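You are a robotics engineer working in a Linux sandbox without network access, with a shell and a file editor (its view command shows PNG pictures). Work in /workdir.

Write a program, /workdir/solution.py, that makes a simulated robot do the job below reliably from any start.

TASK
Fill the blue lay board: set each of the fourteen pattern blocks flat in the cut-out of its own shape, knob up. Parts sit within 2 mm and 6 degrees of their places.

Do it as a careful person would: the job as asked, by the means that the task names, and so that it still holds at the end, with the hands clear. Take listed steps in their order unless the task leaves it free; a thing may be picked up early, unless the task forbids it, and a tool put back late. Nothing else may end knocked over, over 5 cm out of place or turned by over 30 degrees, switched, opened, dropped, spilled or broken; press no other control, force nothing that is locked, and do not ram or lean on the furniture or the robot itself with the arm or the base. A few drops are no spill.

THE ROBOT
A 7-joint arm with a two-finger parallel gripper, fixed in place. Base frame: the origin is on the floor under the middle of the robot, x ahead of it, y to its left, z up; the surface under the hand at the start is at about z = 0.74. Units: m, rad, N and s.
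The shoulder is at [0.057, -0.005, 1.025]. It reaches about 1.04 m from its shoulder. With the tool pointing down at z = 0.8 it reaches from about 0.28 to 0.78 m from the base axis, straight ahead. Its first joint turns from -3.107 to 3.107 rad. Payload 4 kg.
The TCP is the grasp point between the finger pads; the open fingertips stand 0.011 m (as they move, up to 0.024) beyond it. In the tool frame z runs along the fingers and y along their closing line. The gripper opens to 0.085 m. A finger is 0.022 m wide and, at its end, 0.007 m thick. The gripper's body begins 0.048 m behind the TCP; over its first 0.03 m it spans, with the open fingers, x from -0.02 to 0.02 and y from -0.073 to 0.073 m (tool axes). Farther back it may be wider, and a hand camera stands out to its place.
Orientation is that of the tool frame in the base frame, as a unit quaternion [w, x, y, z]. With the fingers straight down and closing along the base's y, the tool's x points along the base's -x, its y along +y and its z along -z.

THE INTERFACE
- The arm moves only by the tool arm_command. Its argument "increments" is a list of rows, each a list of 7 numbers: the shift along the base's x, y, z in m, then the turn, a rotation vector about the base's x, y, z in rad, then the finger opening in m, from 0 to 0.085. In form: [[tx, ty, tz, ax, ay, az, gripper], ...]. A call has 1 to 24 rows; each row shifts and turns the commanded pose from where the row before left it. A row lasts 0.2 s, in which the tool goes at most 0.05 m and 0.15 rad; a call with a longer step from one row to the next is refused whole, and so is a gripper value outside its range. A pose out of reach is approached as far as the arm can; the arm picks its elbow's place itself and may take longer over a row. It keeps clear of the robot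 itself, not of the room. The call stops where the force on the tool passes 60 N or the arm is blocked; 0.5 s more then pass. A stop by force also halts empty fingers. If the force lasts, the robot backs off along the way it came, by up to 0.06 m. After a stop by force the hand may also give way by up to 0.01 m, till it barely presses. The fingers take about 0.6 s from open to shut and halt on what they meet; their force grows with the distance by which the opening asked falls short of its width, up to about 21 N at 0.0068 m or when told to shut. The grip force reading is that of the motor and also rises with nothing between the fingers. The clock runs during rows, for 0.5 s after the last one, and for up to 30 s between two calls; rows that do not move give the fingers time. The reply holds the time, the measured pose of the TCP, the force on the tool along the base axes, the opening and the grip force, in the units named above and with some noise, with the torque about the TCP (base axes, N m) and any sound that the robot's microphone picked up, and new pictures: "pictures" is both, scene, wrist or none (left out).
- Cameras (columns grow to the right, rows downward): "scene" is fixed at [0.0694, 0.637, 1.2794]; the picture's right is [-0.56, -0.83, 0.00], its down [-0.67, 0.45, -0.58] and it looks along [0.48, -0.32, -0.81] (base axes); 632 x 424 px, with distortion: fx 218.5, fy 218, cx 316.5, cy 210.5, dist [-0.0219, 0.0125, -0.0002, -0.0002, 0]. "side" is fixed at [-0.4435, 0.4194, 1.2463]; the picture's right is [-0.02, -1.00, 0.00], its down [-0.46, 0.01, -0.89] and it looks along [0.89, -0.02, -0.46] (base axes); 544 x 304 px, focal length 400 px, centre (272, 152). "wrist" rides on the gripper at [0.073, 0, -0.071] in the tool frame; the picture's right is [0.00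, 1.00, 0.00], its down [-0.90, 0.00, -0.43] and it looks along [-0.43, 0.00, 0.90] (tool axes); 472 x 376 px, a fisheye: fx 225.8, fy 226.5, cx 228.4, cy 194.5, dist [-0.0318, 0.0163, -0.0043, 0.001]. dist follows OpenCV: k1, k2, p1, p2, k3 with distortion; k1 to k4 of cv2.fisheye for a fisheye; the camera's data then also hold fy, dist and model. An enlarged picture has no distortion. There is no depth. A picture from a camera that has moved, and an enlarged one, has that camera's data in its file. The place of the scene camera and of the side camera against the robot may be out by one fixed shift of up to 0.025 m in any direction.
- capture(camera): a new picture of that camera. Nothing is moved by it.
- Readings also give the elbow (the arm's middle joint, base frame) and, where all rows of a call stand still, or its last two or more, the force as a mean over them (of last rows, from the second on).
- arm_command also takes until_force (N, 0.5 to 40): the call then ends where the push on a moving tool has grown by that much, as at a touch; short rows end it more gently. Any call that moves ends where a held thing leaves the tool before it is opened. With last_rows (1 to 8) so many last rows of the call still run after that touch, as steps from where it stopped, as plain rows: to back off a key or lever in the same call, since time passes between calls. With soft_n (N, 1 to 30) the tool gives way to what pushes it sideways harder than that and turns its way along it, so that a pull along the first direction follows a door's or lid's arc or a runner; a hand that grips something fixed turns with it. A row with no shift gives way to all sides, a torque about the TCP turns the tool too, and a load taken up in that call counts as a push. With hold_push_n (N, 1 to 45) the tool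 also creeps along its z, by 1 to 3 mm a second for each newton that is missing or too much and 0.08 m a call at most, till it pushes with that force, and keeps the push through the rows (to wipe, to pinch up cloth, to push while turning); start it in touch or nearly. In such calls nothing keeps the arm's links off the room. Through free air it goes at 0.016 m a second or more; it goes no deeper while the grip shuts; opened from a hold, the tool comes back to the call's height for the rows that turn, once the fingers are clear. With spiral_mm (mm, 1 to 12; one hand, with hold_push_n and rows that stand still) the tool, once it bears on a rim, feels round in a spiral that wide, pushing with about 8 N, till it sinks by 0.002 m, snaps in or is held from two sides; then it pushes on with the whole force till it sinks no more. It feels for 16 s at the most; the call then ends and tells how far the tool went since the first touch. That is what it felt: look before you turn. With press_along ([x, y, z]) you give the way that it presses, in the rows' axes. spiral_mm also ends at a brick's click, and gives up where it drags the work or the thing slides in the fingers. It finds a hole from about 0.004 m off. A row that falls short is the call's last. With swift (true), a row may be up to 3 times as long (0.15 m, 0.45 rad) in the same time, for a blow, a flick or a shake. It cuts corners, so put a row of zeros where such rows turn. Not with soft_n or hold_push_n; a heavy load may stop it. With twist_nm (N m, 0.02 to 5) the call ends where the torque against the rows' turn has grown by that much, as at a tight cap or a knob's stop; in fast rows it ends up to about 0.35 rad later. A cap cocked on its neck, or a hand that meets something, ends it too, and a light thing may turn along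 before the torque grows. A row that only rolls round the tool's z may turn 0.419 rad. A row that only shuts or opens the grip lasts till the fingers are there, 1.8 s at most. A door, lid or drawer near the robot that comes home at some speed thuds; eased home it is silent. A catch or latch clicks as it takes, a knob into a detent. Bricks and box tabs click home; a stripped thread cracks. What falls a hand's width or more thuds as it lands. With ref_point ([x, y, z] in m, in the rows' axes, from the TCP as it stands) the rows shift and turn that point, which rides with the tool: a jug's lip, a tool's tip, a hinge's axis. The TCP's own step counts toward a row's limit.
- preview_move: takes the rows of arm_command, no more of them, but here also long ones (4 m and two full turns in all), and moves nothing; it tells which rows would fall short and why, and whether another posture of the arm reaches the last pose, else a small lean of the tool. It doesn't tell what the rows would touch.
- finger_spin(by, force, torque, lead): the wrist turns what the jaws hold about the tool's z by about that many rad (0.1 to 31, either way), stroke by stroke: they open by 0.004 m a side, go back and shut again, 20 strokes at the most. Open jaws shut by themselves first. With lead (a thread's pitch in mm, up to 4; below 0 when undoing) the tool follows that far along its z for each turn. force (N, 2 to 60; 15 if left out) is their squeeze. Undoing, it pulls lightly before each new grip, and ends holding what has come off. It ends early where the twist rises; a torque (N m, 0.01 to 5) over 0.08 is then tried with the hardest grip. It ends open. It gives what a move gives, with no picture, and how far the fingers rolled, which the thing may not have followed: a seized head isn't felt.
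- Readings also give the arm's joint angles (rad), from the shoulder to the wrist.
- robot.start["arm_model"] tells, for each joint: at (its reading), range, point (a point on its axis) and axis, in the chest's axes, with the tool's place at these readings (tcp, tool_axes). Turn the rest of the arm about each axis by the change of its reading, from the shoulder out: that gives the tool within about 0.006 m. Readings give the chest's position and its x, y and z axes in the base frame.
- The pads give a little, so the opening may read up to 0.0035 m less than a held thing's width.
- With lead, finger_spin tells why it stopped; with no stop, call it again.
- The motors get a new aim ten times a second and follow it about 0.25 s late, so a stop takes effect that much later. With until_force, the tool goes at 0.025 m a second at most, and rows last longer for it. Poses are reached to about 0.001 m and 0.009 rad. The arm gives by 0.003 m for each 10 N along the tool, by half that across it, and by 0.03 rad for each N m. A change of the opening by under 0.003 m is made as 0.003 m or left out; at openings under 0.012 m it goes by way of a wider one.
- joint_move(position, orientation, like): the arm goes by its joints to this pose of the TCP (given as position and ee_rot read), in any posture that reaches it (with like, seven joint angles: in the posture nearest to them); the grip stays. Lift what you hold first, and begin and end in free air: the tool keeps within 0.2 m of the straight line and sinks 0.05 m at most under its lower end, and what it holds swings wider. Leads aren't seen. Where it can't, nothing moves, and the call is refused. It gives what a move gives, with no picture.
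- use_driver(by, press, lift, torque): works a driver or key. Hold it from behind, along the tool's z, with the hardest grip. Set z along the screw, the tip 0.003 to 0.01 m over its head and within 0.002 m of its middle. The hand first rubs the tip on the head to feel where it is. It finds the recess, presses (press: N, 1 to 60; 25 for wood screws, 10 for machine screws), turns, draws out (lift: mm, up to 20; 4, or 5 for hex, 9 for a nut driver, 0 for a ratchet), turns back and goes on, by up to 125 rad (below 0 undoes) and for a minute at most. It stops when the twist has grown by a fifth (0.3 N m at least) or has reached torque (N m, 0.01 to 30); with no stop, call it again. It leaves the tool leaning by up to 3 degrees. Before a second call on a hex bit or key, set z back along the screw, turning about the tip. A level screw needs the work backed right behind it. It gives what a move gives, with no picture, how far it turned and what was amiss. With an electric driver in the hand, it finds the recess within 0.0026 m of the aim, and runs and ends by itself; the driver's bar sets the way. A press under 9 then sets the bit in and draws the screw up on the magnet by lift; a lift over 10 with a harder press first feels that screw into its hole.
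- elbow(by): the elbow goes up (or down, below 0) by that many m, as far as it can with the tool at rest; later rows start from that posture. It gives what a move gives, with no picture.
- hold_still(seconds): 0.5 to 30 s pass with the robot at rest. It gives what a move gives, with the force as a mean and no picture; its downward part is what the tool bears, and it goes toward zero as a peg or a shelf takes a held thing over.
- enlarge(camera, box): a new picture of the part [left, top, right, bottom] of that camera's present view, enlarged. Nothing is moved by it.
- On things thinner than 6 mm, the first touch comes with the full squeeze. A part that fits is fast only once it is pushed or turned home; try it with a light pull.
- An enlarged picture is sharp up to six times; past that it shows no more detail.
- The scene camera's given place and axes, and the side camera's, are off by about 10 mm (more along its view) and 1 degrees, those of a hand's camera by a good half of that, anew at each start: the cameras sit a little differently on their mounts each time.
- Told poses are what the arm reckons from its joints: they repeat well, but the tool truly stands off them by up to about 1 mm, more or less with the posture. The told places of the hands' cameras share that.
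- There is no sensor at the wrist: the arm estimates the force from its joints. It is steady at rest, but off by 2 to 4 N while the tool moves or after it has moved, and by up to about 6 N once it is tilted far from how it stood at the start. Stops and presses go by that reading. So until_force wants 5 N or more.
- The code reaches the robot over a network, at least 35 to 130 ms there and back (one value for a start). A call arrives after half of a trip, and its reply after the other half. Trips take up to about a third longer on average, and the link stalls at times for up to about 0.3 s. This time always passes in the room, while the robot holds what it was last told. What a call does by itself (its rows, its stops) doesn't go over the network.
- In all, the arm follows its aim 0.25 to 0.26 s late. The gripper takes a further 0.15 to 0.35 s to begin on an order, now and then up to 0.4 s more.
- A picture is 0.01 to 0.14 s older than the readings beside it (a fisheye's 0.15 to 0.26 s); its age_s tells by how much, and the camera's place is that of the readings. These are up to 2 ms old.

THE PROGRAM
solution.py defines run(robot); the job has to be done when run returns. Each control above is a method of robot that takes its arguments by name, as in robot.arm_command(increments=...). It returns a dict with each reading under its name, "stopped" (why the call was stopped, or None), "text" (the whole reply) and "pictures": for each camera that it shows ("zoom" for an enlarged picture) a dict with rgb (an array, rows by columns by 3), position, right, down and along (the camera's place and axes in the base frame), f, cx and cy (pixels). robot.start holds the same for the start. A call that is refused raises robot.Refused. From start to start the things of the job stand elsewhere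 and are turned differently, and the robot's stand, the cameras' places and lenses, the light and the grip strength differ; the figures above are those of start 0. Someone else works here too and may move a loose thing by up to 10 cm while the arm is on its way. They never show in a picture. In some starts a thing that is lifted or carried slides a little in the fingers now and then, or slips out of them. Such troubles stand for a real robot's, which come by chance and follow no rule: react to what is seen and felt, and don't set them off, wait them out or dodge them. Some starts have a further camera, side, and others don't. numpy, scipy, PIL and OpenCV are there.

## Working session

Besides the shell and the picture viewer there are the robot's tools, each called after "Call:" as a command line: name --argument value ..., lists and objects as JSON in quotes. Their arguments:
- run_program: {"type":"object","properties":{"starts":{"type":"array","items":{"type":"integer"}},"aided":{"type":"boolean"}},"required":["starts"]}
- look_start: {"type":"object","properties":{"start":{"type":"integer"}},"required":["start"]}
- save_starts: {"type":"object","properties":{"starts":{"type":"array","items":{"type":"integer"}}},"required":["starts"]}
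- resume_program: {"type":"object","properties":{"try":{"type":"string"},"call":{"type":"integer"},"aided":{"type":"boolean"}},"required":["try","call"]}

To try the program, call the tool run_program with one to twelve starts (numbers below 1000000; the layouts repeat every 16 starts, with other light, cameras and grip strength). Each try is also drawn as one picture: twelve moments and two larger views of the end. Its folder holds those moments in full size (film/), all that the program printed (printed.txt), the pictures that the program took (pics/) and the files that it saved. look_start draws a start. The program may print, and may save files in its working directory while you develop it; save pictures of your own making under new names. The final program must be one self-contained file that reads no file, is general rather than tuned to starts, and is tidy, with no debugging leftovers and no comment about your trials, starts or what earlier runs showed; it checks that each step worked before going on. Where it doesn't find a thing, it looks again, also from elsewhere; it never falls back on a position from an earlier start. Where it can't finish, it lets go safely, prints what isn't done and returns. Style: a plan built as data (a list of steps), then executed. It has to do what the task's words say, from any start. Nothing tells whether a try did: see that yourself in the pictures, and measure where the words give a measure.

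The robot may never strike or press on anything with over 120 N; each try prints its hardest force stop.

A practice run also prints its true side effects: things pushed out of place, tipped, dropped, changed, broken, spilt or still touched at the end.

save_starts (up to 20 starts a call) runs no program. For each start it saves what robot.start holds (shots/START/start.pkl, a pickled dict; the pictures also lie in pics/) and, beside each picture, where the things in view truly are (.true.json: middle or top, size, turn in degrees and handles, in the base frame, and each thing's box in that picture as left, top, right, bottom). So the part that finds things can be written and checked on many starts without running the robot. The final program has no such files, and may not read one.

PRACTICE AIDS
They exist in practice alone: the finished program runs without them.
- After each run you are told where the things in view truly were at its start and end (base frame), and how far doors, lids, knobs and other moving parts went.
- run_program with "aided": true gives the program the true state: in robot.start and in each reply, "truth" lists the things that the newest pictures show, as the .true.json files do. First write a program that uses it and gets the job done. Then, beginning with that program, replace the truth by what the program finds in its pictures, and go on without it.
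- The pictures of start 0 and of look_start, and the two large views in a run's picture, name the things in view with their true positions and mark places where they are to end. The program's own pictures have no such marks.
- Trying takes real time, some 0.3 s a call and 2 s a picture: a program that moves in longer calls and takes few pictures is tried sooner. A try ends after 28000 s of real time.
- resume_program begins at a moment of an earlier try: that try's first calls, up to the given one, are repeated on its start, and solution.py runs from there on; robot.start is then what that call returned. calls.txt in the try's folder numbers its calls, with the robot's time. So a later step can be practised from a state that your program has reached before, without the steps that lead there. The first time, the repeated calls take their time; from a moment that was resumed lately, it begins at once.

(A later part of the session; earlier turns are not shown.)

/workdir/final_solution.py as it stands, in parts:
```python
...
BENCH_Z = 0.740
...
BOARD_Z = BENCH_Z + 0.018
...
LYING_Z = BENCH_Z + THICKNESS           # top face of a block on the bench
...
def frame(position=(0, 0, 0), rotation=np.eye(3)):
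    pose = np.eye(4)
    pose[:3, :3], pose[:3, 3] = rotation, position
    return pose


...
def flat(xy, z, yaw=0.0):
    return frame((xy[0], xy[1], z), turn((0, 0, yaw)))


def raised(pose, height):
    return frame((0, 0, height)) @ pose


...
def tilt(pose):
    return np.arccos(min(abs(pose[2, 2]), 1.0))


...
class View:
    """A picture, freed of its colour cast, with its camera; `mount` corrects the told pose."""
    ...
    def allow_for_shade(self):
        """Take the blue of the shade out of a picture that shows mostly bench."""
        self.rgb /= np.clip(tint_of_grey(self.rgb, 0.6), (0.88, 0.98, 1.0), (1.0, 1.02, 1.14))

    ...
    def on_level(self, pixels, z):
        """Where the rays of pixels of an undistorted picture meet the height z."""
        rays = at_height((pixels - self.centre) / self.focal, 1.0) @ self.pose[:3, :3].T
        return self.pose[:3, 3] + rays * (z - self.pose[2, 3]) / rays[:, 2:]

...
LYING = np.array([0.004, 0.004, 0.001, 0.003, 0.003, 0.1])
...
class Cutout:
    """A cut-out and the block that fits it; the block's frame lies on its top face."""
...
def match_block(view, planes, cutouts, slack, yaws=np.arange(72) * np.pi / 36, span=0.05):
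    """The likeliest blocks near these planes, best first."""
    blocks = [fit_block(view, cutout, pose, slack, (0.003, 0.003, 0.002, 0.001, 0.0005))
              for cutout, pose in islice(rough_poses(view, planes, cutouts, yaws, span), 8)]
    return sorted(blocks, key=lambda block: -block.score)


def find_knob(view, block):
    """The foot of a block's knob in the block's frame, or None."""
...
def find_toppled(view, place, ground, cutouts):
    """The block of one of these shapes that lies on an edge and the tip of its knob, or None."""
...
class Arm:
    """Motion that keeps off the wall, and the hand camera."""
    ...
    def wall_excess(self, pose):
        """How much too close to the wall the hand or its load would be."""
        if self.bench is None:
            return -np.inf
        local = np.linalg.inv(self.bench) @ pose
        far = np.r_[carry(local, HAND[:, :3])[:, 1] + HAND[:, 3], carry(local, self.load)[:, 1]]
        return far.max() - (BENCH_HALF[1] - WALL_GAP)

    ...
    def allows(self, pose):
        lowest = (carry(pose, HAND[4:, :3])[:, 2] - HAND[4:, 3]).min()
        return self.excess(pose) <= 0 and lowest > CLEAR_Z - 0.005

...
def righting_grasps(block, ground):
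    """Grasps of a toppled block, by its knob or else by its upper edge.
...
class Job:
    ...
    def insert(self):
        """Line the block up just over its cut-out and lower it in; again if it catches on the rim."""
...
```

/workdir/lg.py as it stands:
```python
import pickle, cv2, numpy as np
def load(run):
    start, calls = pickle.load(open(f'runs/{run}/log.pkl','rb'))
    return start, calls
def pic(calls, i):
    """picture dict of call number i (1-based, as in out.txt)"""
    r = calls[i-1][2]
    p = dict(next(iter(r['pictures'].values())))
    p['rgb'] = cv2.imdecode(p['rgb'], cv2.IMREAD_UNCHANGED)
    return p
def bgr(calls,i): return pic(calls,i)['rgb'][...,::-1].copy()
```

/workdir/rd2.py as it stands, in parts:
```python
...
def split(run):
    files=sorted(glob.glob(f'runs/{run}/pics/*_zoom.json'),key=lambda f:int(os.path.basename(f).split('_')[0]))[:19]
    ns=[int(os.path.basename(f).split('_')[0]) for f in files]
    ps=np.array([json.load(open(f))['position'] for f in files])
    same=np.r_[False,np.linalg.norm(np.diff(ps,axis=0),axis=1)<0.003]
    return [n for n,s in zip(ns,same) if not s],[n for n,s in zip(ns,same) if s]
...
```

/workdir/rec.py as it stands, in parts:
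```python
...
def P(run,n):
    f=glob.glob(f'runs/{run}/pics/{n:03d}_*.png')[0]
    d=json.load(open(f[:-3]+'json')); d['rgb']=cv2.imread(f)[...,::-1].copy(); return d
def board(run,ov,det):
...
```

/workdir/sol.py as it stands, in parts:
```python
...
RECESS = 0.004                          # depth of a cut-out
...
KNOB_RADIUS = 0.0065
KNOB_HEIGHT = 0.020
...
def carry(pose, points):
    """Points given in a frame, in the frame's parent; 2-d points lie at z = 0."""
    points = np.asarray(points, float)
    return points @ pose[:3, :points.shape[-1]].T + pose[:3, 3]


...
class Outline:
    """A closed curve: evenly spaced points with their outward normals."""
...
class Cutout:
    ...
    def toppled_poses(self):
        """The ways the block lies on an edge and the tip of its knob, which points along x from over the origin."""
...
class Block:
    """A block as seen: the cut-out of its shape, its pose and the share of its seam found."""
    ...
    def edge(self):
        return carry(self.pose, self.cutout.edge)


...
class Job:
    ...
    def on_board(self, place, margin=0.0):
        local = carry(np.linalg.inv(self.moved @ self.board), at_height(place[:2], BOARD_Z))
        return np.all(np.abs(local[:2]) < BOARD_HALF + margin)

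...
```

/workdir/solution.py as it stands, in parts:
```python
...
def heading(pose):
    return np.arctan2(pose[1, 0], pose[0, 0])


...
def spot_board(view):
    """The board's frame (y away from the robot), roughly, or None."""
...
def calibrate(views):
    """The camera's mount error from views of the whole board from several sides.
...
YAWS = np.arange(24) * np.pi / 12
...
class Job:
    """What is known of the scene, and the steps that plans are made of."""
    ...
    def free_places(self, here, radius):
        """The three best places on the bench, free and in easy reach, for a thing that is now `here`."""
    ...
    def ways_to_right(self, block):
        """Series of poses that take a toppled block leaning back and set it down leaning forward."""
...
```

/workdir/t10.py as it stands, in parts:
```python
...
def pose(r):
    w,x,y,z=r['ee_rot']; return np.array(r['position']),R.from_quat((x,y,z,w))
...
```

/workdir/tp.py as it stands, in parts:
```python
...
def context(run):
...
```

View /tmp/a.png

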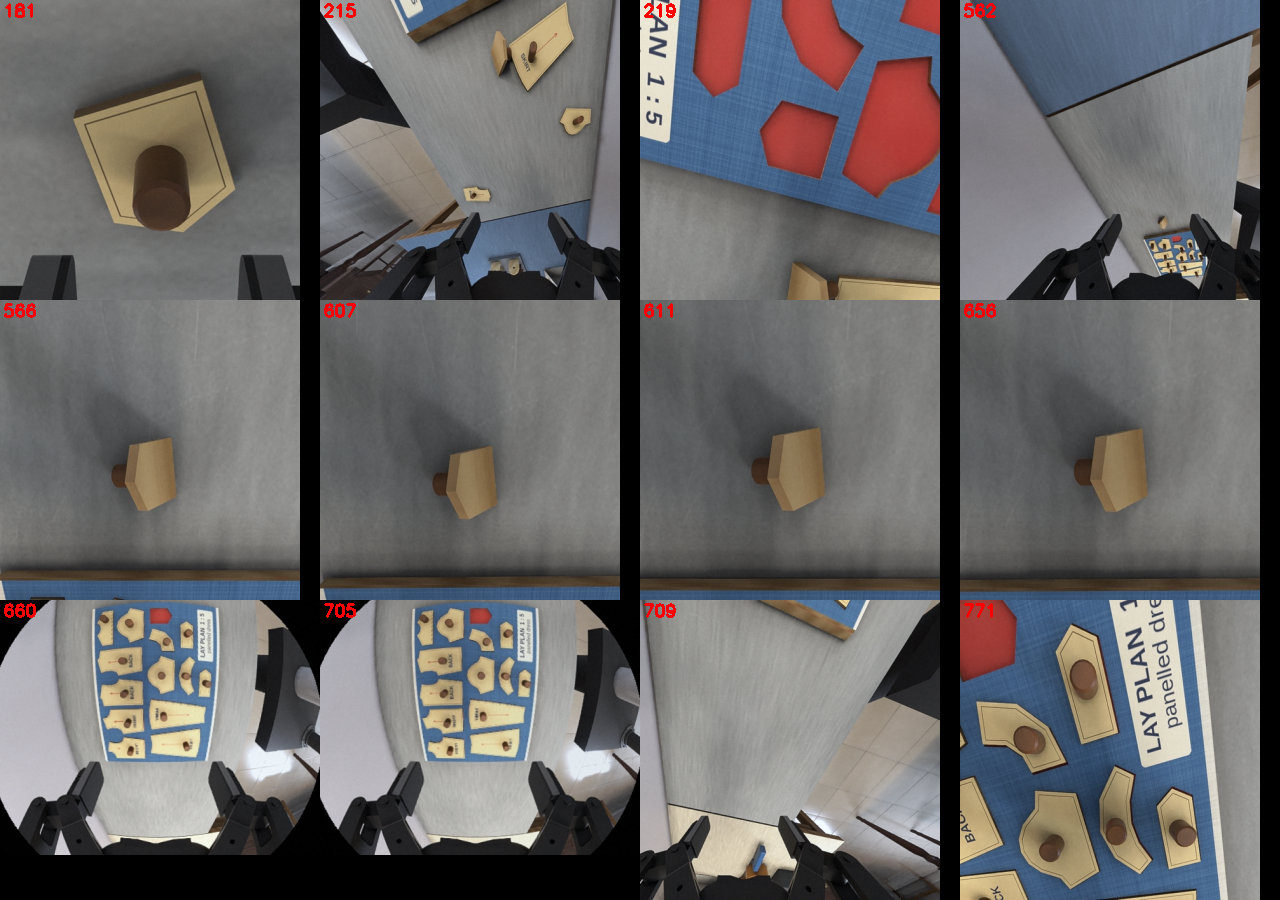

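```bash
cd /workdir && cat > /tmp/t2.py <<'EOF'
import sys; sys.path.insert(0,'/workdir')
from rec import *
import pickle,glob
run='041_start6010'
mount,tint,outl=pickle.load(open('/tmp/b6010.pkl','rb'))
cuts=[Cutout(o) for o in outl]; c=cuts[2]
v=View(P(run,177),mount,tint); v.allow_for_shade()
spot=v.on_level(np.array([v.size/2.]),LYING_Z)[0,:2]
b=match_block(v,[flat(spot,LYING_Z)],[c],LYING)[0]; c.knob=find_knob(v,b); print(b.score,c.knob*1e3)
s=pickle.load(open('runs/039_start5013/log.pkl','rb'))[0]
class R: start=s
arm=Arm(R); arm.bench=flat((0.475,0.052),BOARD_Z,-np.pi/2)
sol.trace=print
for n in (566,607,611,656):
    v=View(P(run,n),mount,tint); v.allow_for_shade()
    t=find_toppled(v,np.array([0.5,-0.174]),BENCH_Z,[c])
    if t is None: continue
    for g,rel in righting_grasps(t,BENCH_Z):
        above=g@frame((0,0,-0.06))
        print('   tilt %.0f'%np.degrees(tilt(g)),g[:3,3]*1e3,'wall',round(arm.wall_excess(g)*1e3),round(arm.wall_excess(above)*1e3),arm.allows(raised(g,0.005)),arm.allows(above))
pickle.dump((c,t),open('/tmp/t6010.pkl','wb'))
EOF
python3 /tmp/t2.py; cat dbg_top2.py
```

```text
1.0 [-2.4 -0.4]
toppled? 0.83 [ 498.59 -174.71  754.67] 124.28689696938008 10.0
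   tilt 15 [ 522.79 -170.98  766.03] wall -11 4 True False
   tilt 21 [ 522.79 -170.98  766.35] wall 19 40 False False
   tilt 30 [ 513.79 -172.04  784.63] wall 53 83 False False
   tilt 30 [ 513.79 -172.04  784.63] wall 53 83 False False
   tilt 15 [ 510.23 -172.67  786.13] wall -24 -8 True True
   tilt 15 [ 510.23 -172.67  786.13] wall -24 -8 True True
toppled? 0.83 [ 499.59 -174.71  754.67] 124.28689696938008 10.0
   tilt 15 [ 523.79 -170.98  766.03] wall -10 5 True False
   tilt 21 [ 523.79 -170.98  766.35] wall 20 41 False False
   tilt 30 [ 514.79 -172.04  784.63] wall 54 84 False False
   tilt 30 [ 514.79 -172.04  784.63] wall 54 84 False False
   tilt 15 [ 511.23 -172.67  786.13] wall -23 -7 True True
   tilt 15 [ 511.23 -172.67  786.13] wall -23 -7 True True
toppled? 0.82 [ 498.59 -174.71  754.67] 124.28689696938008 10.0
   tilt 15 [ 522.79 -170.98  766.03] wall -11 4 True False
   tilt 21 [ 522.79 -170.98  766.35] wall 19 40 False False
   tilt 30 [ 513.79 -172.04  784.63] wall 53 83 False False
   tilt 30 [ 513.79 -172.04  784.63] wall 53 83 False False
   tilt 15 [ 510.23 -172.67  786.13] wall -24 -8 True True
   tilt 15 [ 510.23 -172.67  786.13] wall -24 -8 True True
toppled? 0.82 [ 499.59 -174.71  754.67] 124.28689696938008 10.0
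   tilt 15 [ 523.79 -170.98  766.03] wall -10 5 True False
   tilt 21 [ 523.79 -170.98  766.35] wall 20 41 False False
   tilt 30 [ 514.79 -172.04  784.63] wall 54 84 False False
   tilt 30 [ 514.79 -172.04  784.63] wall 54 84 False False
   tilt 15 [ 511.23 -172.67  786.13] wall -23 -7 True True
   tilt 15 [ 511.23 -172.67  786.13] wall -23 -7 True True


# ---- development logging (not part of the final program)
import pickle as _pickle, traceback as _tb, time as _time
np.set_printoptions(precision=2, suppress=True, linewidth=200)
_run = run
_out = None
_calls = []
def trace(*words):
    print("%3d" % len(_calls), *[np.round(w, 4).tolist() if isinstance(w, np.ndarray) and np.abs(w).max() < 1.0 and words[0] in ("identify", "fetch", "bench") else w for w in words], file=_out, flush=True)
class _Spy:
    def __init__(self, robot):
        self._r = robot; self.start = robot.start; self.Refused = robot.Refused
    def __getattr__(self, name):
        def call(**kw):
            try:
                r = getattr(self._r, name)(**kw)
            except self._r.Refused as e:
                _calls.append((name, kw, "refused " + str(e))); trace("REFUSED", name, str(e)[:200]); raise
            _calls.append((name, kw, {k: v for k, v in r.items() if k != "pictures"} | {"pictures": {c: dict(p, rgb=cv2.imencode(".png", p["rgb"])[1]) for c, p in r.get("pictures", {}).items()}}))
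            if r.get("stopped") and "until_force" not in kw: trace("STOPPED", r["stopped"])
            extra = [k for k in r if "sound" in k or "heard" in k]
            if extra: trace("SOUND", {k: r[k] for k in extra})
            return r
        return call
def run(robot):
    global _out
    _out = open("out.txt", "w"); t0 = _time.time()
    try:
        _run(_Spy(robot))
    except Exception:
        _tb.print_exc(file=_out); _tb.print_exc()
    finally:
        _pickle.dump((robot.start, _calls), open("log.pkl", "wb")); trace("real s", round(_time.time() - t0), "cpu", round(_time.process_time())); _out.close()

# ---- development only: lay narrow blocks on their side, to exercise the recovery
_rng = np.random.default_rng(int(_time.time()))
_dropped = {}
WIDTH, SKIP = 0.053, 0.0
_bring, _near = Job.bring_over, Job.bring_near
_due = [False]
def _report(self, word):
    r = self.robot.capture(camera="wrist")
    trace(word, [(t["name"], t["centre"], t["tilt"]) for t in r.get("truth", []) if "block" in t["name"] and np.linalg.norm(np.array(t["centre"][:2]) - self.arm.pose[:2, 3]) < 0.12 and (t["tilt"] > 1 or abs(t["centre"][2] - 0.767) > 0.001)])
def bring_near(self):
    _near(self); _due[0] = False
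    arm, cutout = self.arm, self.block.cutout
    w = cv2.minAreaRect(cutout.edge.astype(np.float32))
    if min(w[1]) > WIDTH or (min(w[1]) < 0.031 and _rng.random() < SKIP) or _dropped.get(id(cutout), 0) >= 1 or self.block.pose[2, 3] > 0.75: return
    across = heading(self.block.pose) + np.radians(w[2]) + (0 if w[1][0] < w[1][1] else np.pi / 2)
    for yaw in _rng.permutation([across, across + np.pi]):
        g = grasp_pose(self.block, yaw, np.radians(-25))
        if arm.allows(g) and arm.route([backed_off(self.block, g, 0.05), g]):
            self.grasp, _due[0] = g, True
            return
def bring_over(self):
    arm, cutout = self.arm, self.block.cutout
    if not _due[0]: return _bring(self)
    _due[0] = False
    _dropped[id(cutout)] = _dropped.get(id(cutout), 0) + 1
    for _ in range(500):
        if _rng.random() < 0.5:
            place, z = carry(self.board, _rng.uniform(-1, 1, 2) * (BOARD_HALF - 0.02))[:2], BOARD_Z
        else:
            place, z = self.free_places(self.block.pose[:2, 3], 0.05)[0], BENCH_Z
        pose = touching_pose((*place, z), 0, _rng.uniform(0, 6.3), np.radians(76 if min(cv2.minAreaRect(cutout.edge.astype(np.float32))[1]) > 0.031 else 58))
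        low = min(carry(pose, arm.load)[:, 2].min(), z)
        pose = raised(pose, z + 0.005 - low)
        pose = raised(pose, max(0, 0.785 - (carry(pose, HAND[4:, :3])[:, 2] - HAND[4:, 3]).min()))
        knobs = [carry(c.rest, c.knob)[:2] for c in self.filled]
        if min([np.linalg.norm(k - place) for k in knobs], default=1) < 0.04: continue
        if arm.excess(pose) < 0 and arm.route([raised(pose, 0.06), pose]): break
    arm.travel(raised(pose, 0.06))
    arm.shift(pose, 0.01, until_force=8)
    load, arm.load = arm.load, np.zeros((0, 3))
    arm.grip(0.03)
    arm.shift(raised(arm.pose, 0.06))
    arm.travel(arm.within_bounds(tool_pose((*place, 0.86), to_posture(arm.pose)[5])))
    _report(self, "DROP")
    arm.opening = 0.0
    arm.load = load
    arm.send(arm.rest(5))
Job.bring_over, Job.bring_near = bring_over, bring_near
_up = Job.set_upright
def set_upright(self):
    _up(self); self.look_at(at_height(self.litter[-1] + ring(0.05), LYING_Z), LOOK_Z); _report(self, "RIGHTED")
Job.set_upright = set_upright
```

```bash
cd /workdir && cat > /tmp/t3.py <<'EOF'
import sys; sys.path.insert(0,'/workdir')
from rec import *
import pickle,glob
run='041_start6010'
views=[View(P(run,n)) for n in [6,27,33,38,44]]; calibrate(views)
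bench=spot_board(views[0]); print(bench[:3,3]*1e3,np.degrees(heading(bench)))
c,t=pickle.load(open('/tmp/t6010.pkl','rb'))
s=pickle.load(open('runs/039_start5013/log.pkl','rb'))[0]
class R: start=s
job=Job(R); arm=job.arm; arm.bench=job.board=bench
for g,rel in righting_grasps(t,BENCH_Z):
    above=g@frame((0,0,-0.06))
    print('   tilt %.0f'%np.degrees(tilt(g)),g[:3,3]*1e3,'wall',round(arm.wall_excess(g)*1e3),round(arm.wall_excess(above)*1e3),arm.allows(raised(g,0.005)),arm.allows(above))
    places=[flat(p,BENCH_Z,y) for p in job.free_places(t.pose[:2,3],0.05) for y in YAWS]
    print('      goals',sum(arm.allows(raised(goal,0.005)) for goal in places@rel),len(places))
c.failures=1
print(len(list(job.ways_to_right(t))))
print(np.array(job.free_places(t.pose[:2,3],0.05)))
EOF
python3 /tmp/t3.py; ls *.py; ls runs | tail -30 | tr '\n' ' '; tail -40 runs/035_start3/solution.py
```

```text
[475.   52.5 758. ] -90.00000000000001
   tilt 15 [ 523.79 -170.98  766.03] wall -10 5 True False
      goals 42 72
   tilt 21 [ 523.79 -170.98  766.35] wall 20 41 False False
      goals 42 72
   tilt 30 [ 514.79 -172.04  784.63] wall 54 84 False False
      goals 0 72
   tilt 30 [ 514.79 -172.04  784.63] wall 54 84 False False
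      goals 0 72
   tilt 15 [ 511.23 -172.67  786.13] wall -23 -7 True True
      goals 0 72
   tilt 15 [ 511.23 -172.67  786.13] wall -23 -7 True True
      goals 0 72
0
[[ 0.5  -0.19]
 [ 0.47 -0.19]
 [ 0.53 -0.19]]
an.py
dbg.py
dbg_drop.py
dbg_res.py
dbg_top.py
dbg_top2.py
drop.py
ev.py
exp1.py
fallback_final_v3.py
fallback_final_v4.py
final.py
final_solution.py
hue.py
hue2.py
ins.py
lg.py
mont.py
push.py
rd.py
rd2.py
rec.py
scan.py
sheet.py
sheet2.py
sol.py
sol_old.py
solution.py
sv.py
sv2.py
sv3.py
t1.py
t10.py
t11.py
t12.py
t13.py
t14.py
t15.py
t16.py
t17.py
t2.py
t3.py
t4.py
t5.py
t6.py
t7.py
t8.py
t9.py
topple.py
tp.py
tp2.py
tt.py
tt2.py
tt3.py
tt4.py
tt5.py
vis0.py
037_start5003 037_start5004 037_start5005 037_start5006 037_start5007 038_start5008 038_start5009 038_start5010 038_start5011 038_start5012 038_start5013 038_start5014 038_start5015 039_start5013 040_start6000 040_start6001 040_start6002 040_start6003 040_start6004 040_start6005 040_start6006 040_start6007 041_start6008 041_start6009 041_start6010 041_start6011 041_start6012 041_start6013 041_start6014 041_start6015         def call(**kw):
            try:
                r = getattr(self._r, name)(**kw)
            except self._r.Refused as e:
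                _calls.append((name, kw, "refused " + str(e))); trace("REFUSED", name, str(e)[:200]); raise
            _calls.append((name, kw, {k: v for k, v in r.items() if k != "pictures"} | {"pictures": {c: dict(p, rgb=cv2.imencode(".png", p["rgb"])[1]) for c, p in r.get("pictures", {}).items()}}))
            if r.get("stopped") and "until_force" not in kw: trace("STOPPED", r["stopped"])
            extra = [k for k in r if "sound" in k or "heard" in k]
            if extra: trace("SOUND", {k: r[k] for k in extra})
            return r
        return call
def run(robot):
    global _out
    _out = open("out.txt", "w"); t0 = _time.time()
    try:
        _run(_Spy(robot))
    except Exception:
        _tb.print_exc(file=_out); _tb.print_exc()
    finally:
        _pickle.dump((robot.start, _calls), open("log.pkl", "wb")); trace("real s", round(_time.time() - t0), "cpu", round(_time.process_time())); _out.close()

def _run(robot):
    st = {'position': [0.4343, 0.1508, 1.0708], 'ee_rot': [0.0, -0.001, 1.0, 0.0], 'opening': 0.0853, 'joint angles': [-0.358, 0.407, -1.091, 1.496, 0.36, 1.457, 2.403], 'chest position': [0.0002, -0.0001, 1.0247], 'arm_model': {'at': [-0.35762, 0.40579, -1.09013, 1.49557, 0.36006, 1.45822, 2.40279], 'range': [[-3.05433, 3.05433], [-2.19911, 2.19911], [-3.05433, 3.05433], [0.03491, 2.53073], [-3.05433, 3.05433], [-2.04204, 2.04204], [-3.05433, 3.05433]], 'point': [[0.06, 0.0, -0.1284], [0.0581, -0.005, 0.0], [0.1337, -0.0401, 0.1933], [0.2076, -0.0646, 0.3888], [0.3568, 0.0795, 0.3675], [0.4345, 0.1506, 0.3555], [0.4343, 0.1506, 0.1881]], 'axis': [[0.0, 0.0, 1.0], [0.3501, 0.9367, 0.0], [-0.3698, 0.1382, -0.9188], [-0.6012, 0.7184, 0.35], [-0.7342, -0.6695, 0.1129], [-0.6738, 0.7389, -0.0001], [0.0004, 0.0004, 1.0]], 'slides': [False, False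, False, False, False, False, False], 'tcp': [0.4343, 0.1506, 0.046], 'tool_axes': [[-1.0, -0.0006, 0.0004], [-0.0006, 1.0, -0.0004], [-0.0004, -0.0004, -1.0]]}}
    st["pictures"] = dict(wrist=dict({'position': [0.3568, 0.1512, 1.15], 'right': [-0.0004, 1.0, 0.0003], 'down': [0.903, 0.0003, 0.4298], 'along': [0.4298, 0.0003, -0.903], 'f': 225.8, 'cx': 228.4, 'cy': 194.5, 'fy': 226.5, 'dist': [-0.0318, 0.0163, -0.0043, 0.001], 'model': 'fisheye', 'age_s': 0.247}, rgb=np.zeros((376, 472, 3), np.uint8)))
    now = robot.start; robot.start = st
    job = Job(robot); arm = job.arm; arm.note(robot.arm_command(increments=[[0.0] * 6 + [0.028]]))
    arm.mount = nudge(np.array([4.93, -0.96, 1.46, -10.28, -0.54, 3.88]) * 1e-3); arm.tint = np.array([1.0595238208770752, 1.0, 0.9398906826972961], np.float32)
    arm.bench = job.board = flat((0.4735, -0.048), BOARD_Z, -np.pi / 2)
    c = Cutout.__new__(Cutout); c.__dict__.update({k: np.array(v) for k, v in {'edge': [[-0.019415586492680256, -0.02728796920128763], [-0.01896459451197555, -0.027449560987457107], [-0.01849886348446699, -0.027613349856103662], [-0.01803008621399517, -0.027777907112284207], [-0.017557968770644698, -0.027935483013990757], [-0.017084337593410742, -0.02809073717875118], [-0.016613810137193527, -0.028256811924425564], [-0.016136663873957943, -0.02840743671849227], [-0.015657545807522148, -0.028558210603278497], [-0.01518377734638233, -0.02872663662694136], [-0.014707992903764656, -0.028887199646912155], [-0.014229865920433644, -0.029040397007527922], [-0.013756442983553396, -0.029209021620669757], [-0.013278935425928302, -0.029364960954956377], [-0.01280670737795364, -0.02953155281721332], [-0.012337148742624817, -0.02970055088602241], [-0.01186086498633531, -0.029850777282732423], [-0.011384635391547255, -0.030006896491212947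], [-0.010911573301484971, -0.030173547056413317], [-0.010437892976945966, -0.030335410547542775], [-0.009962563962673972, -0.03049189576335934], [-0.009486369258848585, -0.03064901810663217], [-0.009011366618835656, -0.03081225468353], [-0.00853565451532251, -0.030973255561181745], [-0.00806047135361671, -0.031132578615368573], [-0.0075900727559793475, -0.03130066748473063], [-0.007117282605187741, -0.03146112245506859], [-0.006637874682115715, -0.03160867835265885], [-0.006160692686741173, -0.031769776977668716], [-0.0056883895713987324, -0.03194209343656833], [-0.005215020152742389, -0.03210628959259107], [-0.004737531881170315, -0.032257605964066516], [-0.004266098735356197, -0.03242593532115749], [-0.0037962597408121553, -0.03259303378417639], [-0.0033238306260270772, -0.03274943879960226], [-0.0028484925575960884, -0.03290277488364925], [-0.002369797165668895, -0.033054167107127684], [-0.001895979499319635, -0.0332220328149888], [-0.0014204328161752091, -0.03338141394127585], [-0.000945213880496806, -0.03353928913271666], [-0.00047061232887174334, -0.03369996668135251], [5.758253087340766e-06, -0.03385822769866189], [0.00048284222614101757, -0.03401653879446456], [0.0009568113994495493, -0.03418320404146901], [0.001430799921121863, -0.034344087434595744], [0.0018986342354933821, -0.03450287134561634], [0.0038456658056811952, -0.03380525911188313], [0.004028124810123635, -0.03335664168422916], [0.004209614789627515, -0.03289609733802511], [0.004397928528921294, -0.03243558680269511], [0.00458740297067722, -0.0319753323572103], [0.0047608855789263126, -0.03150698768881315], [0.004941962274223341, -0.031038192988839357], [0.0051288073468566, -0.030569597021295192], [0.0053189133685237165, -0.030102927007115466], [0.00550988349678303, -0.02963870513860991], [0.005697751680593197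, -0.02917491222654991], [0.005885993291668869, -0.028711467735522377], [0.006068932021713878, -0.02824476787107265], [0.0062573533577030315, -0.02777894312096291], [0.0064493982044190705, -0.027312683051517656], [0.006644083160031129, -0.026840073952483404], [0.006838340659286228, -0.026347089460654522], [0.008647562486418625, -0.024174480252428077], [0.00908047108528043, -0.02387290359248024], [0.009506100562741602, -0.023583427827561676], [0.009934081123564817, -0.023308374006297275], [0.010359767470938369, -0.023039248584401574], [0.010779258999682241, -0.022769828033517105], [0.011196910148191366, -0.022503439001778053], [0.0116059011163086, -0.02222310665320742], [0.012015845673134193, -0.021938738740780103], [0.012432778415664156, -0.02165930442449781], [0.012850919364152271, -0.021378840413436007], [0.01326983912113591, -0.021097799776831162], [0.013690244998995302, -0.020818038351601228], [0.014113412397146743, -0.020544305587291513], [0.014537535334716717, -0.02027658211956821], [0.014956902807436081, -0.020004700517063063], [0.015372155470495086, -0.01972630843643996], [0.015790814907934606, -0.0194526890719196], [0.01621148837744668, -0.019184461161031043], [0.016627774763239483, -0.018911289133315412], [0.01703799661877412, -0.018626495836923503], [0.01745508728761509, -0.018347739599153073], [0.017874017012840124, -0.01807248618843878], [0.01828636374319461, -0.017798857332740222], [0.01868987826130104, -0.017538943197955997], [0.019075157601097, -0.017289715669148484], [0.019420592471317066, -0.01701428878702171], [0.019719074151203136, -0.01668683150981154], [0.020003312120931756, -0.016326855191131254], [0.020294781257167507, -0.01594929634146406], [0.020592210985302672, -0.015560150164255613], [0.020892419296086238, -0.015164721455447012], [0.021190756847812037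, -0.014763970130687061], [0.021492806010102995, -0.014364974560874537], [0.021798333884131226, -0.013969321773592516], [0.022097423444110767, -0.013568719108456294], [0.022392783830922067, -0.013163359219005818], [0.02269773850900285, -0.012763162273669443], [0.0230027508029001, -0.012363108996134966], [0.0233068046436249, -0.011964223388663398], [0.023611910415898586, -0.011568631863788209], [0.02391397530207956, -0.011172488136510462], [0.024209084704865387, -0.010771934498180393], [0.024504409528410417, -0.010375019743933908], [0.024795912606662102, -0.00998782932772273], [0.025074552337082417, -0.009615993356106408], [0.025326817374742967, -0.009255545029692763], [0.02563923069206107, -0.008459342492499312], [0.025735149887167363, -0.008011664135878937], [0.025839258556525777, -0.00754272731603696], [0.02595488300818915, -0.007063723258110019], [0.026064317338177656, -0.006578949745135921], [0.026168861083209535, -0.006090949061538996], [0.02627311950152483, -0.005600580600431698], [0.026382691483210083, -0.005110203318397002], [0.02649580316637403, -0.004621383699356195], [0.02660650136829348, -0.004133263631300686], [0.026714003037542084, -0.0036442537061870867], [0.026819879587777398, -0.003153264146802259], [0.026929007612382917, -0.002662091062585669], [0.02704570152584849, -0.0021749111650876097], [0.02716015027586583, -0.0016941217438919758], [0.02726504873506688, -0.0012240869013087387], [0.027366749702949892, -0.0007733056975847345], [0.027405695821286734, 0.0005154758022181544], [0.02731278962444399, 0.0009577127421633244], [0.02720773004690358, 0.0014187314410341802], [0.027101641328289423, 0.001895011279408383], [0.026982589141670996, 0.0023780768367159095], [0.02685952309352465, 0.0028664163427824037], [0.02675415671158311, 0.003361451622133444], [0.026650321212717966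, 0.0038557198245180646], [0.02654081214009408, 0.004346016293649012], [0.026444179250369345, 0.004836224181657103], [0.026341434135073626, 0.005324337803887754], [0.02621930024060211, 0.005811079789423747], [0.026109161730092954, 0.006302943027940278], [0.026019261911764516, 0.006795894318607465], [0.02592329968708899, 0.007278230123362598], [0.025817320419213242, 0.007745028603947923], [0.02571014774010061, 0.008193879548154322], [0.02559111311060141, 0.008619863769455798], [0.025425490918655563, 0.00901695662567439], [0.02519369959632312, 0.009388227471334719], [0.024923881190245478, 0.009757791443534374], [0.02464510213921635, 0.01014421262326983], [0.024357221495488385, 0.010538363373394512], [0.024055833646173485, 0.01092986176480318], [0.023753405094992148, 0.011324943814156016], [0.02345099914354116, 0.01172335450908443], [0.023142462641555152, 0.012120211701293359], [0.02283504676662255, 0.01252033525501673], [0.02253511281887301, 0.012926005549960276], [0.02223869951799449, 0.013331559504721181], [0.02194126947023582, 0.013733580127404563], [0.02164043310546714, 0.014132115861103838], [0.021339314735833156, 0.01453047508624518], [0.02104194901621504, 0.0149309337512562], [0.020742181020558127, 0.015327287335414812], [0.0204397946655987, 0.01571570805963619], [0.020149999220700786, 0.016099483225243755], [0.0198692924158185, 0.016467637532730724], [0.019571375505680923, 0.01680006113141299], [0.019233929328327248, 0.017088605144117697], [0.018858472884285937, 0.01735063698759931], [0.01846175454251851, 0.01761424938279268], [0.01805789206854824, 0.017890811428696526], [0.017649244066212835, 0.01817121140049911], [0.017231222279117633, 0.018443636006740982], [0.016809789197576797, 0.01871638827234873], [0.01639424780995584, 0.01900044425669987], [0.015979970130226093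, 0.019284797242530776], [0.015563560621218582, 0.019563900767236877], [0.015148814548170814, 0.019844864526264588], [0.014733715945942005, 0.020125278181439513], [0.014318959859107172, 0.020405174140948928], [0.013907004638745389, 0.02068731154961397], [0.013492700009408996, 0.020965420586727204], [0.01307340997814047, 0.02123842706672652], [0.012654809802495495, 0.02151550506445633], [0.012239637398040026, 0.021798486210071206], [0.011823314215460548, 0.022078611649354714], [0.011406610117467847, 0.022356950868467028], [0.010992457570122767, 0.022637948939910266], [0.01057808927198857, 0.022917790049421308], [0.010161102395790841, 0.02319473428304053], [0.009741287831119012, 0.023471676072189192], [0.00931929990370261, 0.023755784035852073], [0.008887328933620443, 0.024050121081920332], [0.0070313268227595194, 0.026189105022821655], [0.006836647012356518, 0.02669145446364974], [0.006654884174207799, 0.02717351407695073], [0.0064714689499341255, 0.027642332060180665], [0.006282972079549757, 0.028106029219668847], [0.006098012573039877, 0.02857186083497917], [0.0059158472711621935, 0.02903940674842366], [0.005730570657019583, 0.02950495193542514], [0.005550949217631459, 0.029970871036775638], [0.00537010218641309, 0.03043493118430428], [0.005178501049001271, 0.030895348896939935], [0.004987251497205266, 0.031357791145802234], [0.004802700010772978, 0.03182370234265612], [0.0046166222912521915, 0.032288032274169126], [0.004427694465665069, 0.03274968840196301], [0.004240837328861127, 0.033209628323243784], [0.004052959353130307, 0.033660281231061115], [0.0021334807419143786, 0.0345209282954654], [0.0016701466172189038, 0.03437436732456135], [0.0012022847496791968, 0.03421597010248224], [0.0007309563818614206, 0.03405336802451214], [0.0002563591017698446, 0.03389060470153382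], [-0.000221209969398003, 0.03373453088705669], [-0.000698757707982644, 0.03358081487681928], [-0.001173476206820483, 0.03341869622564268], [-0.0016503339952221806, 0.033259303571300095], [-0.00212894652828212, 0.03310342106138964], [-0.0026072527859764276, 0.03295132232420099], [-0.0030828182101673603, 0.0328003743073187], [-0.0035556347996479895, 0.03264888852762431], [-0.0040258318180212424, 0.03248829082648919], [-0.004497144161538654, 0.032319600712513934], [-0.004974006233481975, 0.03215422076381775], [-0.005454535900791611, 0.031996981835872775], [-0.005934377753415124, 0.0318482249318548], [-0.006410181917998208, 0.03170044726404141], [-0.0068794840930641084, 0.031537499653239945], [-0.0073503220372345135, 0.031374091543416985], [-0.007824505369271836, 0.031214903596565237], [-0.008299369009291999, 0.031053903337268], [-0.008775140302269965, 0.030889858810199938], [-0.009252293453379967, 0.03072351374736897], [-0.009733223701164351, 0.030569347981069996], [-0.010213739409833665, 0.030423696461964352], [-0.010688776134049892, 0.03026987632597552], [-0.011161330299510625, 0.03010902717704288], [-0.011635810996066573, 0.029951406302072138], [-0.012112143871123375, 0.02980011623417793], [-0.012586311875871748, 0.0296425920539751], [-0.013059215142287564, 0.02947665776796482], [-0.013536305555130797, 0.029317760583233324], [-0.014014765795360205, 0.029163556866679558], [-0.01449210254454008, 0.02901093392686479], [-0.014966658088656408, 0.02885250364218222], [-0.015441326804427124, 0.02869344845447474], [-0.015917195438861456, 0.0285376282373294], [-0.016393574564631804, 0.028384116887608887], [-0.01686806399734091, 0.02822321088509816], [-0.017342972830220457, 0.02806059577525322], [-0.01782083571393549, 0.027909461197248308], [-0.018295770299453184, 0.027759398682089362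], [-0.01875908725502319, 0.027597211731199764], [-0.020307558443091015, 0.02559970220994748], [-0.02030792676311146, 0.025112809635472712], [-0.020310618235810755, 0.02461539462781722], [-0.020309664286750167, 0.02411335274892183], [-0.020318167072525886, 0.023610377376938045], [-0.02032726499570428, 0.023109223101334814], [-0.020337075672386087, 0.02261106270771031], [-0.020342237701396065, 0.022114392270284552], [-0.020337586494240043, 0.021616248024197954], [-0.02033157251868578, 0.02111474044029924], [-0.020333430522028594, 0.02061100671394555], [-0.020338887207906237, 0.02010787945717895], [-0.020347645937906805, 0.019606831552825433], [-0.020348783472102786, 0.0191067138721601], [-0.020347347875735874, 0.018605887223853382], [-0.020353073758226824, 0.018104134986471232], [-0.020354178458968107, 0.017602559980405403], [-0.020361603552836914, 0.01710279520508427], [-0.020367570881668972, 0.016605146716057187], [-0.020367429710469124, 0.016107788642674856], [-0.020354510621972896, 0.015608582881613674], [-0.020355216549906182, 0.01510696165178044], [-0.02035658707393245, 0.01460410009725213], [-0.02034985073877094, 0.014100423062727338], [-0.020352232624150382, 0.013596213665750667], [-0.020360351924654272, 0.013092746635256789], [-0.020364476611107657, 0.012590688601614936], [-0.020369794376096095, 0.012090057408380645], [-0.020375541186920573, 0.01159086603346468], [-0.020381620604426613, 0.011092882466652052], [-0.020379214689425693, 0.01059486530253212], [-0.020376805347479796, 0.010095323111035176], [-0.020372777016651248, 0.009593761982680516], [-0.020373399355844375, 0.009090774487321259], [-0.020373258994501837, 0.008587507192836782], [-0.02037774789861604, 0.008085222168429183], [-0.020382701514908015, 0.00758472545798871], [-0.02038651927130905, 0.007085643492579551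], [-0.020384858000851946, 0.0065863944818384925], [-0.020381309960439027, 0.006085515571165843], [-0.02038060649359305, 0.005583009590412354], [-0.020382803387449668, 0.00508037623736176], [-0.02038747056577309, 0.004579215937039303], [-0.02039196611663165, 0.004079561690030428], [-0.0203917448396035, 0.0035794569207501428], [-0.020382613992343306, 0.0030770689850097375], [-0.020389276102913814, 0.00257285175587574], [-0.02039364989029715, 0.0020693250821631664], [-0.020403851060184292, 0.001568692121810641], [-0.02041128280685923, 0.0010707707049911418], [-0.020410298403506152, 0.0005736945828883376], [-0.020407715365989045, 7.54313057900064e-05], [-0.020404640594051834, -0.0004251160107005287], [-0.02040136784977622, -0.0009281241917446667], [-0.020398965364877952, -0.0014326493912226997], [-0.02040330061061497, -0.0019363081839679794], [-0.020417094148318427, -0.002437066366444696], [-0.02041821818067063, -0.0029364044950001894], [-0.020411290968934456, -0.003436685079830402], [-0.020416897537706792, -0.003938258070290639], [-0.020422488427483995, -0.004439423787279488], [-0.02042314893338827, -0.004939134025852691], [-0.02042741743370937, -0.005437696898966405], [-0.020426111897667257, -0.0059364736521834265], [-0.020419050785356368, -0.006436965404045893], [-0.020417957860886866, -0.0069396912816502634], [-0.02041487664602171, -0.007443527105003631], [-0.02042511728585572, -0.007947277483617033], [-0.02042126407942465, -0.008450870374397377], [-0.020426713632019713, -0.008953398831246675], [-0.02044512446999807, -0.009453241009737845], [-0.020442997820534697, -0.009951601266503214], [-0.020443198610314826, -0.010450155244969318], [-0.020447429471378592, -0.010949551478250092], [-0.020443845178171032, -0.011449334543387635], [-0.02044960572233597, -0.011949337948557445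], [-0.020440303286050794, -0.012450010730902792], [-0.020445624465271883, -0.012951886731483208], [-0.020439543977762376, -0.013454742666449693], [-0.02044388555403546, -0.013957738474778745], [-0.02044861721564214, -0.014459744743483906], [-0.020452754417243302, -0.014960534378794797], [-0.020455005331897178, -0.015460837873140228], [-0.02045234793561821, -0.015960812089062117], [-0.02046214676620658, -0.01645968468137826], [-0.02046017863423284, -0.016958141579551042], [-0.020453695664271236, -0.017458265855338034], [-0.020447310306780132, -0.017961296183739706], [-0.020449169402349966, -0.01846585537937591], [-0.02045739210233997, -0.018969560911004223], [-0.020456615631801248, -0.019471133371290868], [-0.020467021132030066, -0.019970035184888373], [-0.020474606375700238, -0.02046794020946161], [-0.020457072222305438, -0.02096734857250444], [-0.02046205993688628, -0.021469303641899293], [-0.02046548158191011, -0.021971080867615976], [-0.020468823637120652, -0.022471010530456824], [-0.020467091601986554, -0.022970223773076788], [-0.02046536484789504, -0.023471067335414018], [-0.020454228958849824, -0.02397432832186731], [-0.0204633088800015, -0.0244780981923137], [-0.020467311561020704, -0.024978276617698178], [-0.020474497139945518, -0.02546842503080204]], 'knob': [0.0016, -0.0012000000000000001]}.items()}); c.rest, c.failures = None, 1
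    job.cutouts = [c]; place = np.array([0.4366, 0.19])
    for _ in range(3):
        job.toppled = place
        if not execute(robot, [Step(job.set_upright)]):
            for remedy in (job.put_down, job.start_over): execute(robot, [Step(remedy)])
        else: place = job.litter[-1]
        job.look_at(at_height(place + ring(0.05), LYING_Z), LOOK_Z)
        t = [t for t in robot.capture(camera="wrist")["truth"] if "sleeve" in t["name"] and t["centre"][2] < 0.765]
        print([(x["centre"], x["tilt"]) for x in t])
        if t and t[0]["tilt"] < 5: break
        if t: place = np.array(t[0]["centre"][:2])
```

```bash
cd /workdir && cat > shapes.py <<'EOF'
import tp,pickle,re
from rec import *
import rd2
run='039_start5013'
ov,det=rd2.split(run); mount,tint,outl=board(run,ov,det)
cuts=[Cutout(o) for o in outl]
c,L,view=tp.context(run)
knobs={}
for l in L:
    m=re.match(r' *(\d+) identify \[(.*?)\] (\d+) ([\d.]+) \[(.*?)\]',l)
    if m and float(m[4])>0.8:
        v=view(int(m[1])); v.allow_for_shade(); k=int(m[3]); p=[float(x) for x in m[5].split(',')]
        b=match_block(v,[flat(p[:2],LYING_Z)],[cuts[k]],LYING)[0]; knobs[k]=find_knob(v,b); print(k,round(b.score,2),knobs[k]*1e3,np.array(cv2.minAreaRect(cuts[k].edge.astype(np.float32))[1])*1e3)
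pickle.dump(([o.points for o in outl],knobs),open('shapes.pkl','wb'))
EOF
python3 shapes.py
cat > cover.py <<'EOF'
import pickle,sys,collections
from sol import *
pts,knobs=pickle.load(open('shapes.pkl','rb'))
cuts=[Cutout(Outline(p)) for p in pts]
for k,v in knobs.items(): cuts[k].knob=v
s=pickle.load(open('runs/039_start5013/log.pkl','rb'))[0]
class R: start=s
rng=np.random.default_rng(0)
benches=[flat((0.475,0.052),BOARD_Z,-np.pi/2),flat((0.575,0.002),BOARD_Z,-np.pi/2),flat((0.625,0.052),BOARD_Z,-np.pi/2),flat((0.37,0.373),BOARD_Z,-np.pi/4),flat((0.441,0.302),BOARD_Z,-np.pi/4)]
for name,k in (('pocket',2),('cuff',3),('facing',4),('collar',6),('yoke',0),('sleeve',1),('bodice',5)):
    c=cuts[k]; c.failures=1; rests=list(c.toppled_poses()); res=collections.defaultdict(list)
    rests=[r for r in rests if abs(min(carry(r,(*c.knob,KNOB_HEIGHT))[2]-KNOB_RADIUS*np.sin(np.arccos(-r[2,2])),9))<0.001] or rests
    for _ in range(int(sys.argv[1])):
        job=Job(R); arm=job.arm; arm.bench=job.board=benches[rng.integers(len(benches))]
        while True:
            loc=rng.uniform(-1,1,2)*(0.45,0.17); place=carry(arm.bench,loc)[:2]
            if 0.33<np.linalg.norm(place)<0.76: break
        yaw=rng.uniform(0,2*np.pi)
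        b=Block(c,flat(place,BOARD_Z-RECESS/2 if job.on_board(place) else BENCH_Z,yaw)@rests[rng.integers(len(rests))],1)
        ok=next(job.ways_to_right(b),None) is not None
        d=np.cos(yaw-heading(arm.bench)-np.pi/2)
        res['all'].append(ok); res['to wall' if d>0.6 else 'to robot' if d<-0.6 else 'along'].append(ok); res['near wall' if loc[1]>0.11 else 'else'].append(ok)
    print(name,len(rests),{k:round(float(np.mean(v)),2) for k,v in sorted(res.items())},flush=True)
EOF
python3 cover.py 150
```

```text
[14, 14, 14, 14, 14]
mount [-2.34  1.19  6.78] [11.04 -1.5   4.29] 0.03655129959361105
0 0.97 [  2.4 -18.4] [29.31 70.13]
2 1.0 [-2.8 -0.4] [37.5  31.94]
10 1.0 [22.4 -0.4] [110.1   59.57]
8 0.92 [ 0.  -2.4] [21.92 51.21]
4 0.89 [-8.   4.4] [27.48 55.09]
1 1.0 [ 3.2 -0.8] [47.93 69.28]
12 1.0 [-17.2  -0.4] [104.02  69.66]
12 1.0 [-16.8  -0.4] [104.02  69.66]
9 1.0 [-5.2 -1.2] [83.08 49.91]
5 1.0 [-6.   1.6] [82.96 49.87]
6 0.96 [ 4.  -0.4] [28.1  70.17]
13 1.0 [-7.6 -2. ] [82.06 51.96]
7 1.0 [ 2.8 -0.4] [47.93 69.23]
7 1.0 [ 2.8 -0.4] [47.93 69.23]
11 1.0 [-5.6  1.6] [81.83 51.75]
11 1.0 [-7.2  1.2] [81.83 51.75]
3 0.85 [ 0.8 -2.4] [21.88 51.22]
3 0.93 [ 0.  -2.4] [21.88 51.22]
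pocket 5 {'all': 0.85, 'along': 0.82, 'else': 0.9, 'near wall': 0.5, 'to robot': 0.98, 'to wall': 0.73}
cuff 5 {'all': 0.89, 'along': 0.91, 'else': 0.95, 'near wall': 0.47, 'to robot': 1.0, 'to wall': 0.73}
facing 6 {'all': 0.86, 'along': 0.86, 'else': 0.91, 'near wall': 0.57, 'to robot': 1.0, 'to wall': 0.74}
collar 7 {'all': 0.87, 'along': 0.92, 'else': 0.89, 'near wall': 0.69, 'to robot': 1.0, 'to wall': 0.63}
yoke 5 {'all': 0.86, 'along': 0.9, 'else': 0.91, 'near wall': 0.47, 'to robot': 0.98, 'to wall': 0.69}
sleeve 7 {'all': 0.83, 'along': 0.83, 'else': 0.89, 'near wall': 0.35, 'to robot': 0.98, 'to wall': 0.64}
bodice 4 {'all': 0.75, 'along': 0.84, 'else': 0.8, 'near wall': 0.35, 'to robot': 0.97, 'to wall': 0.48}
```

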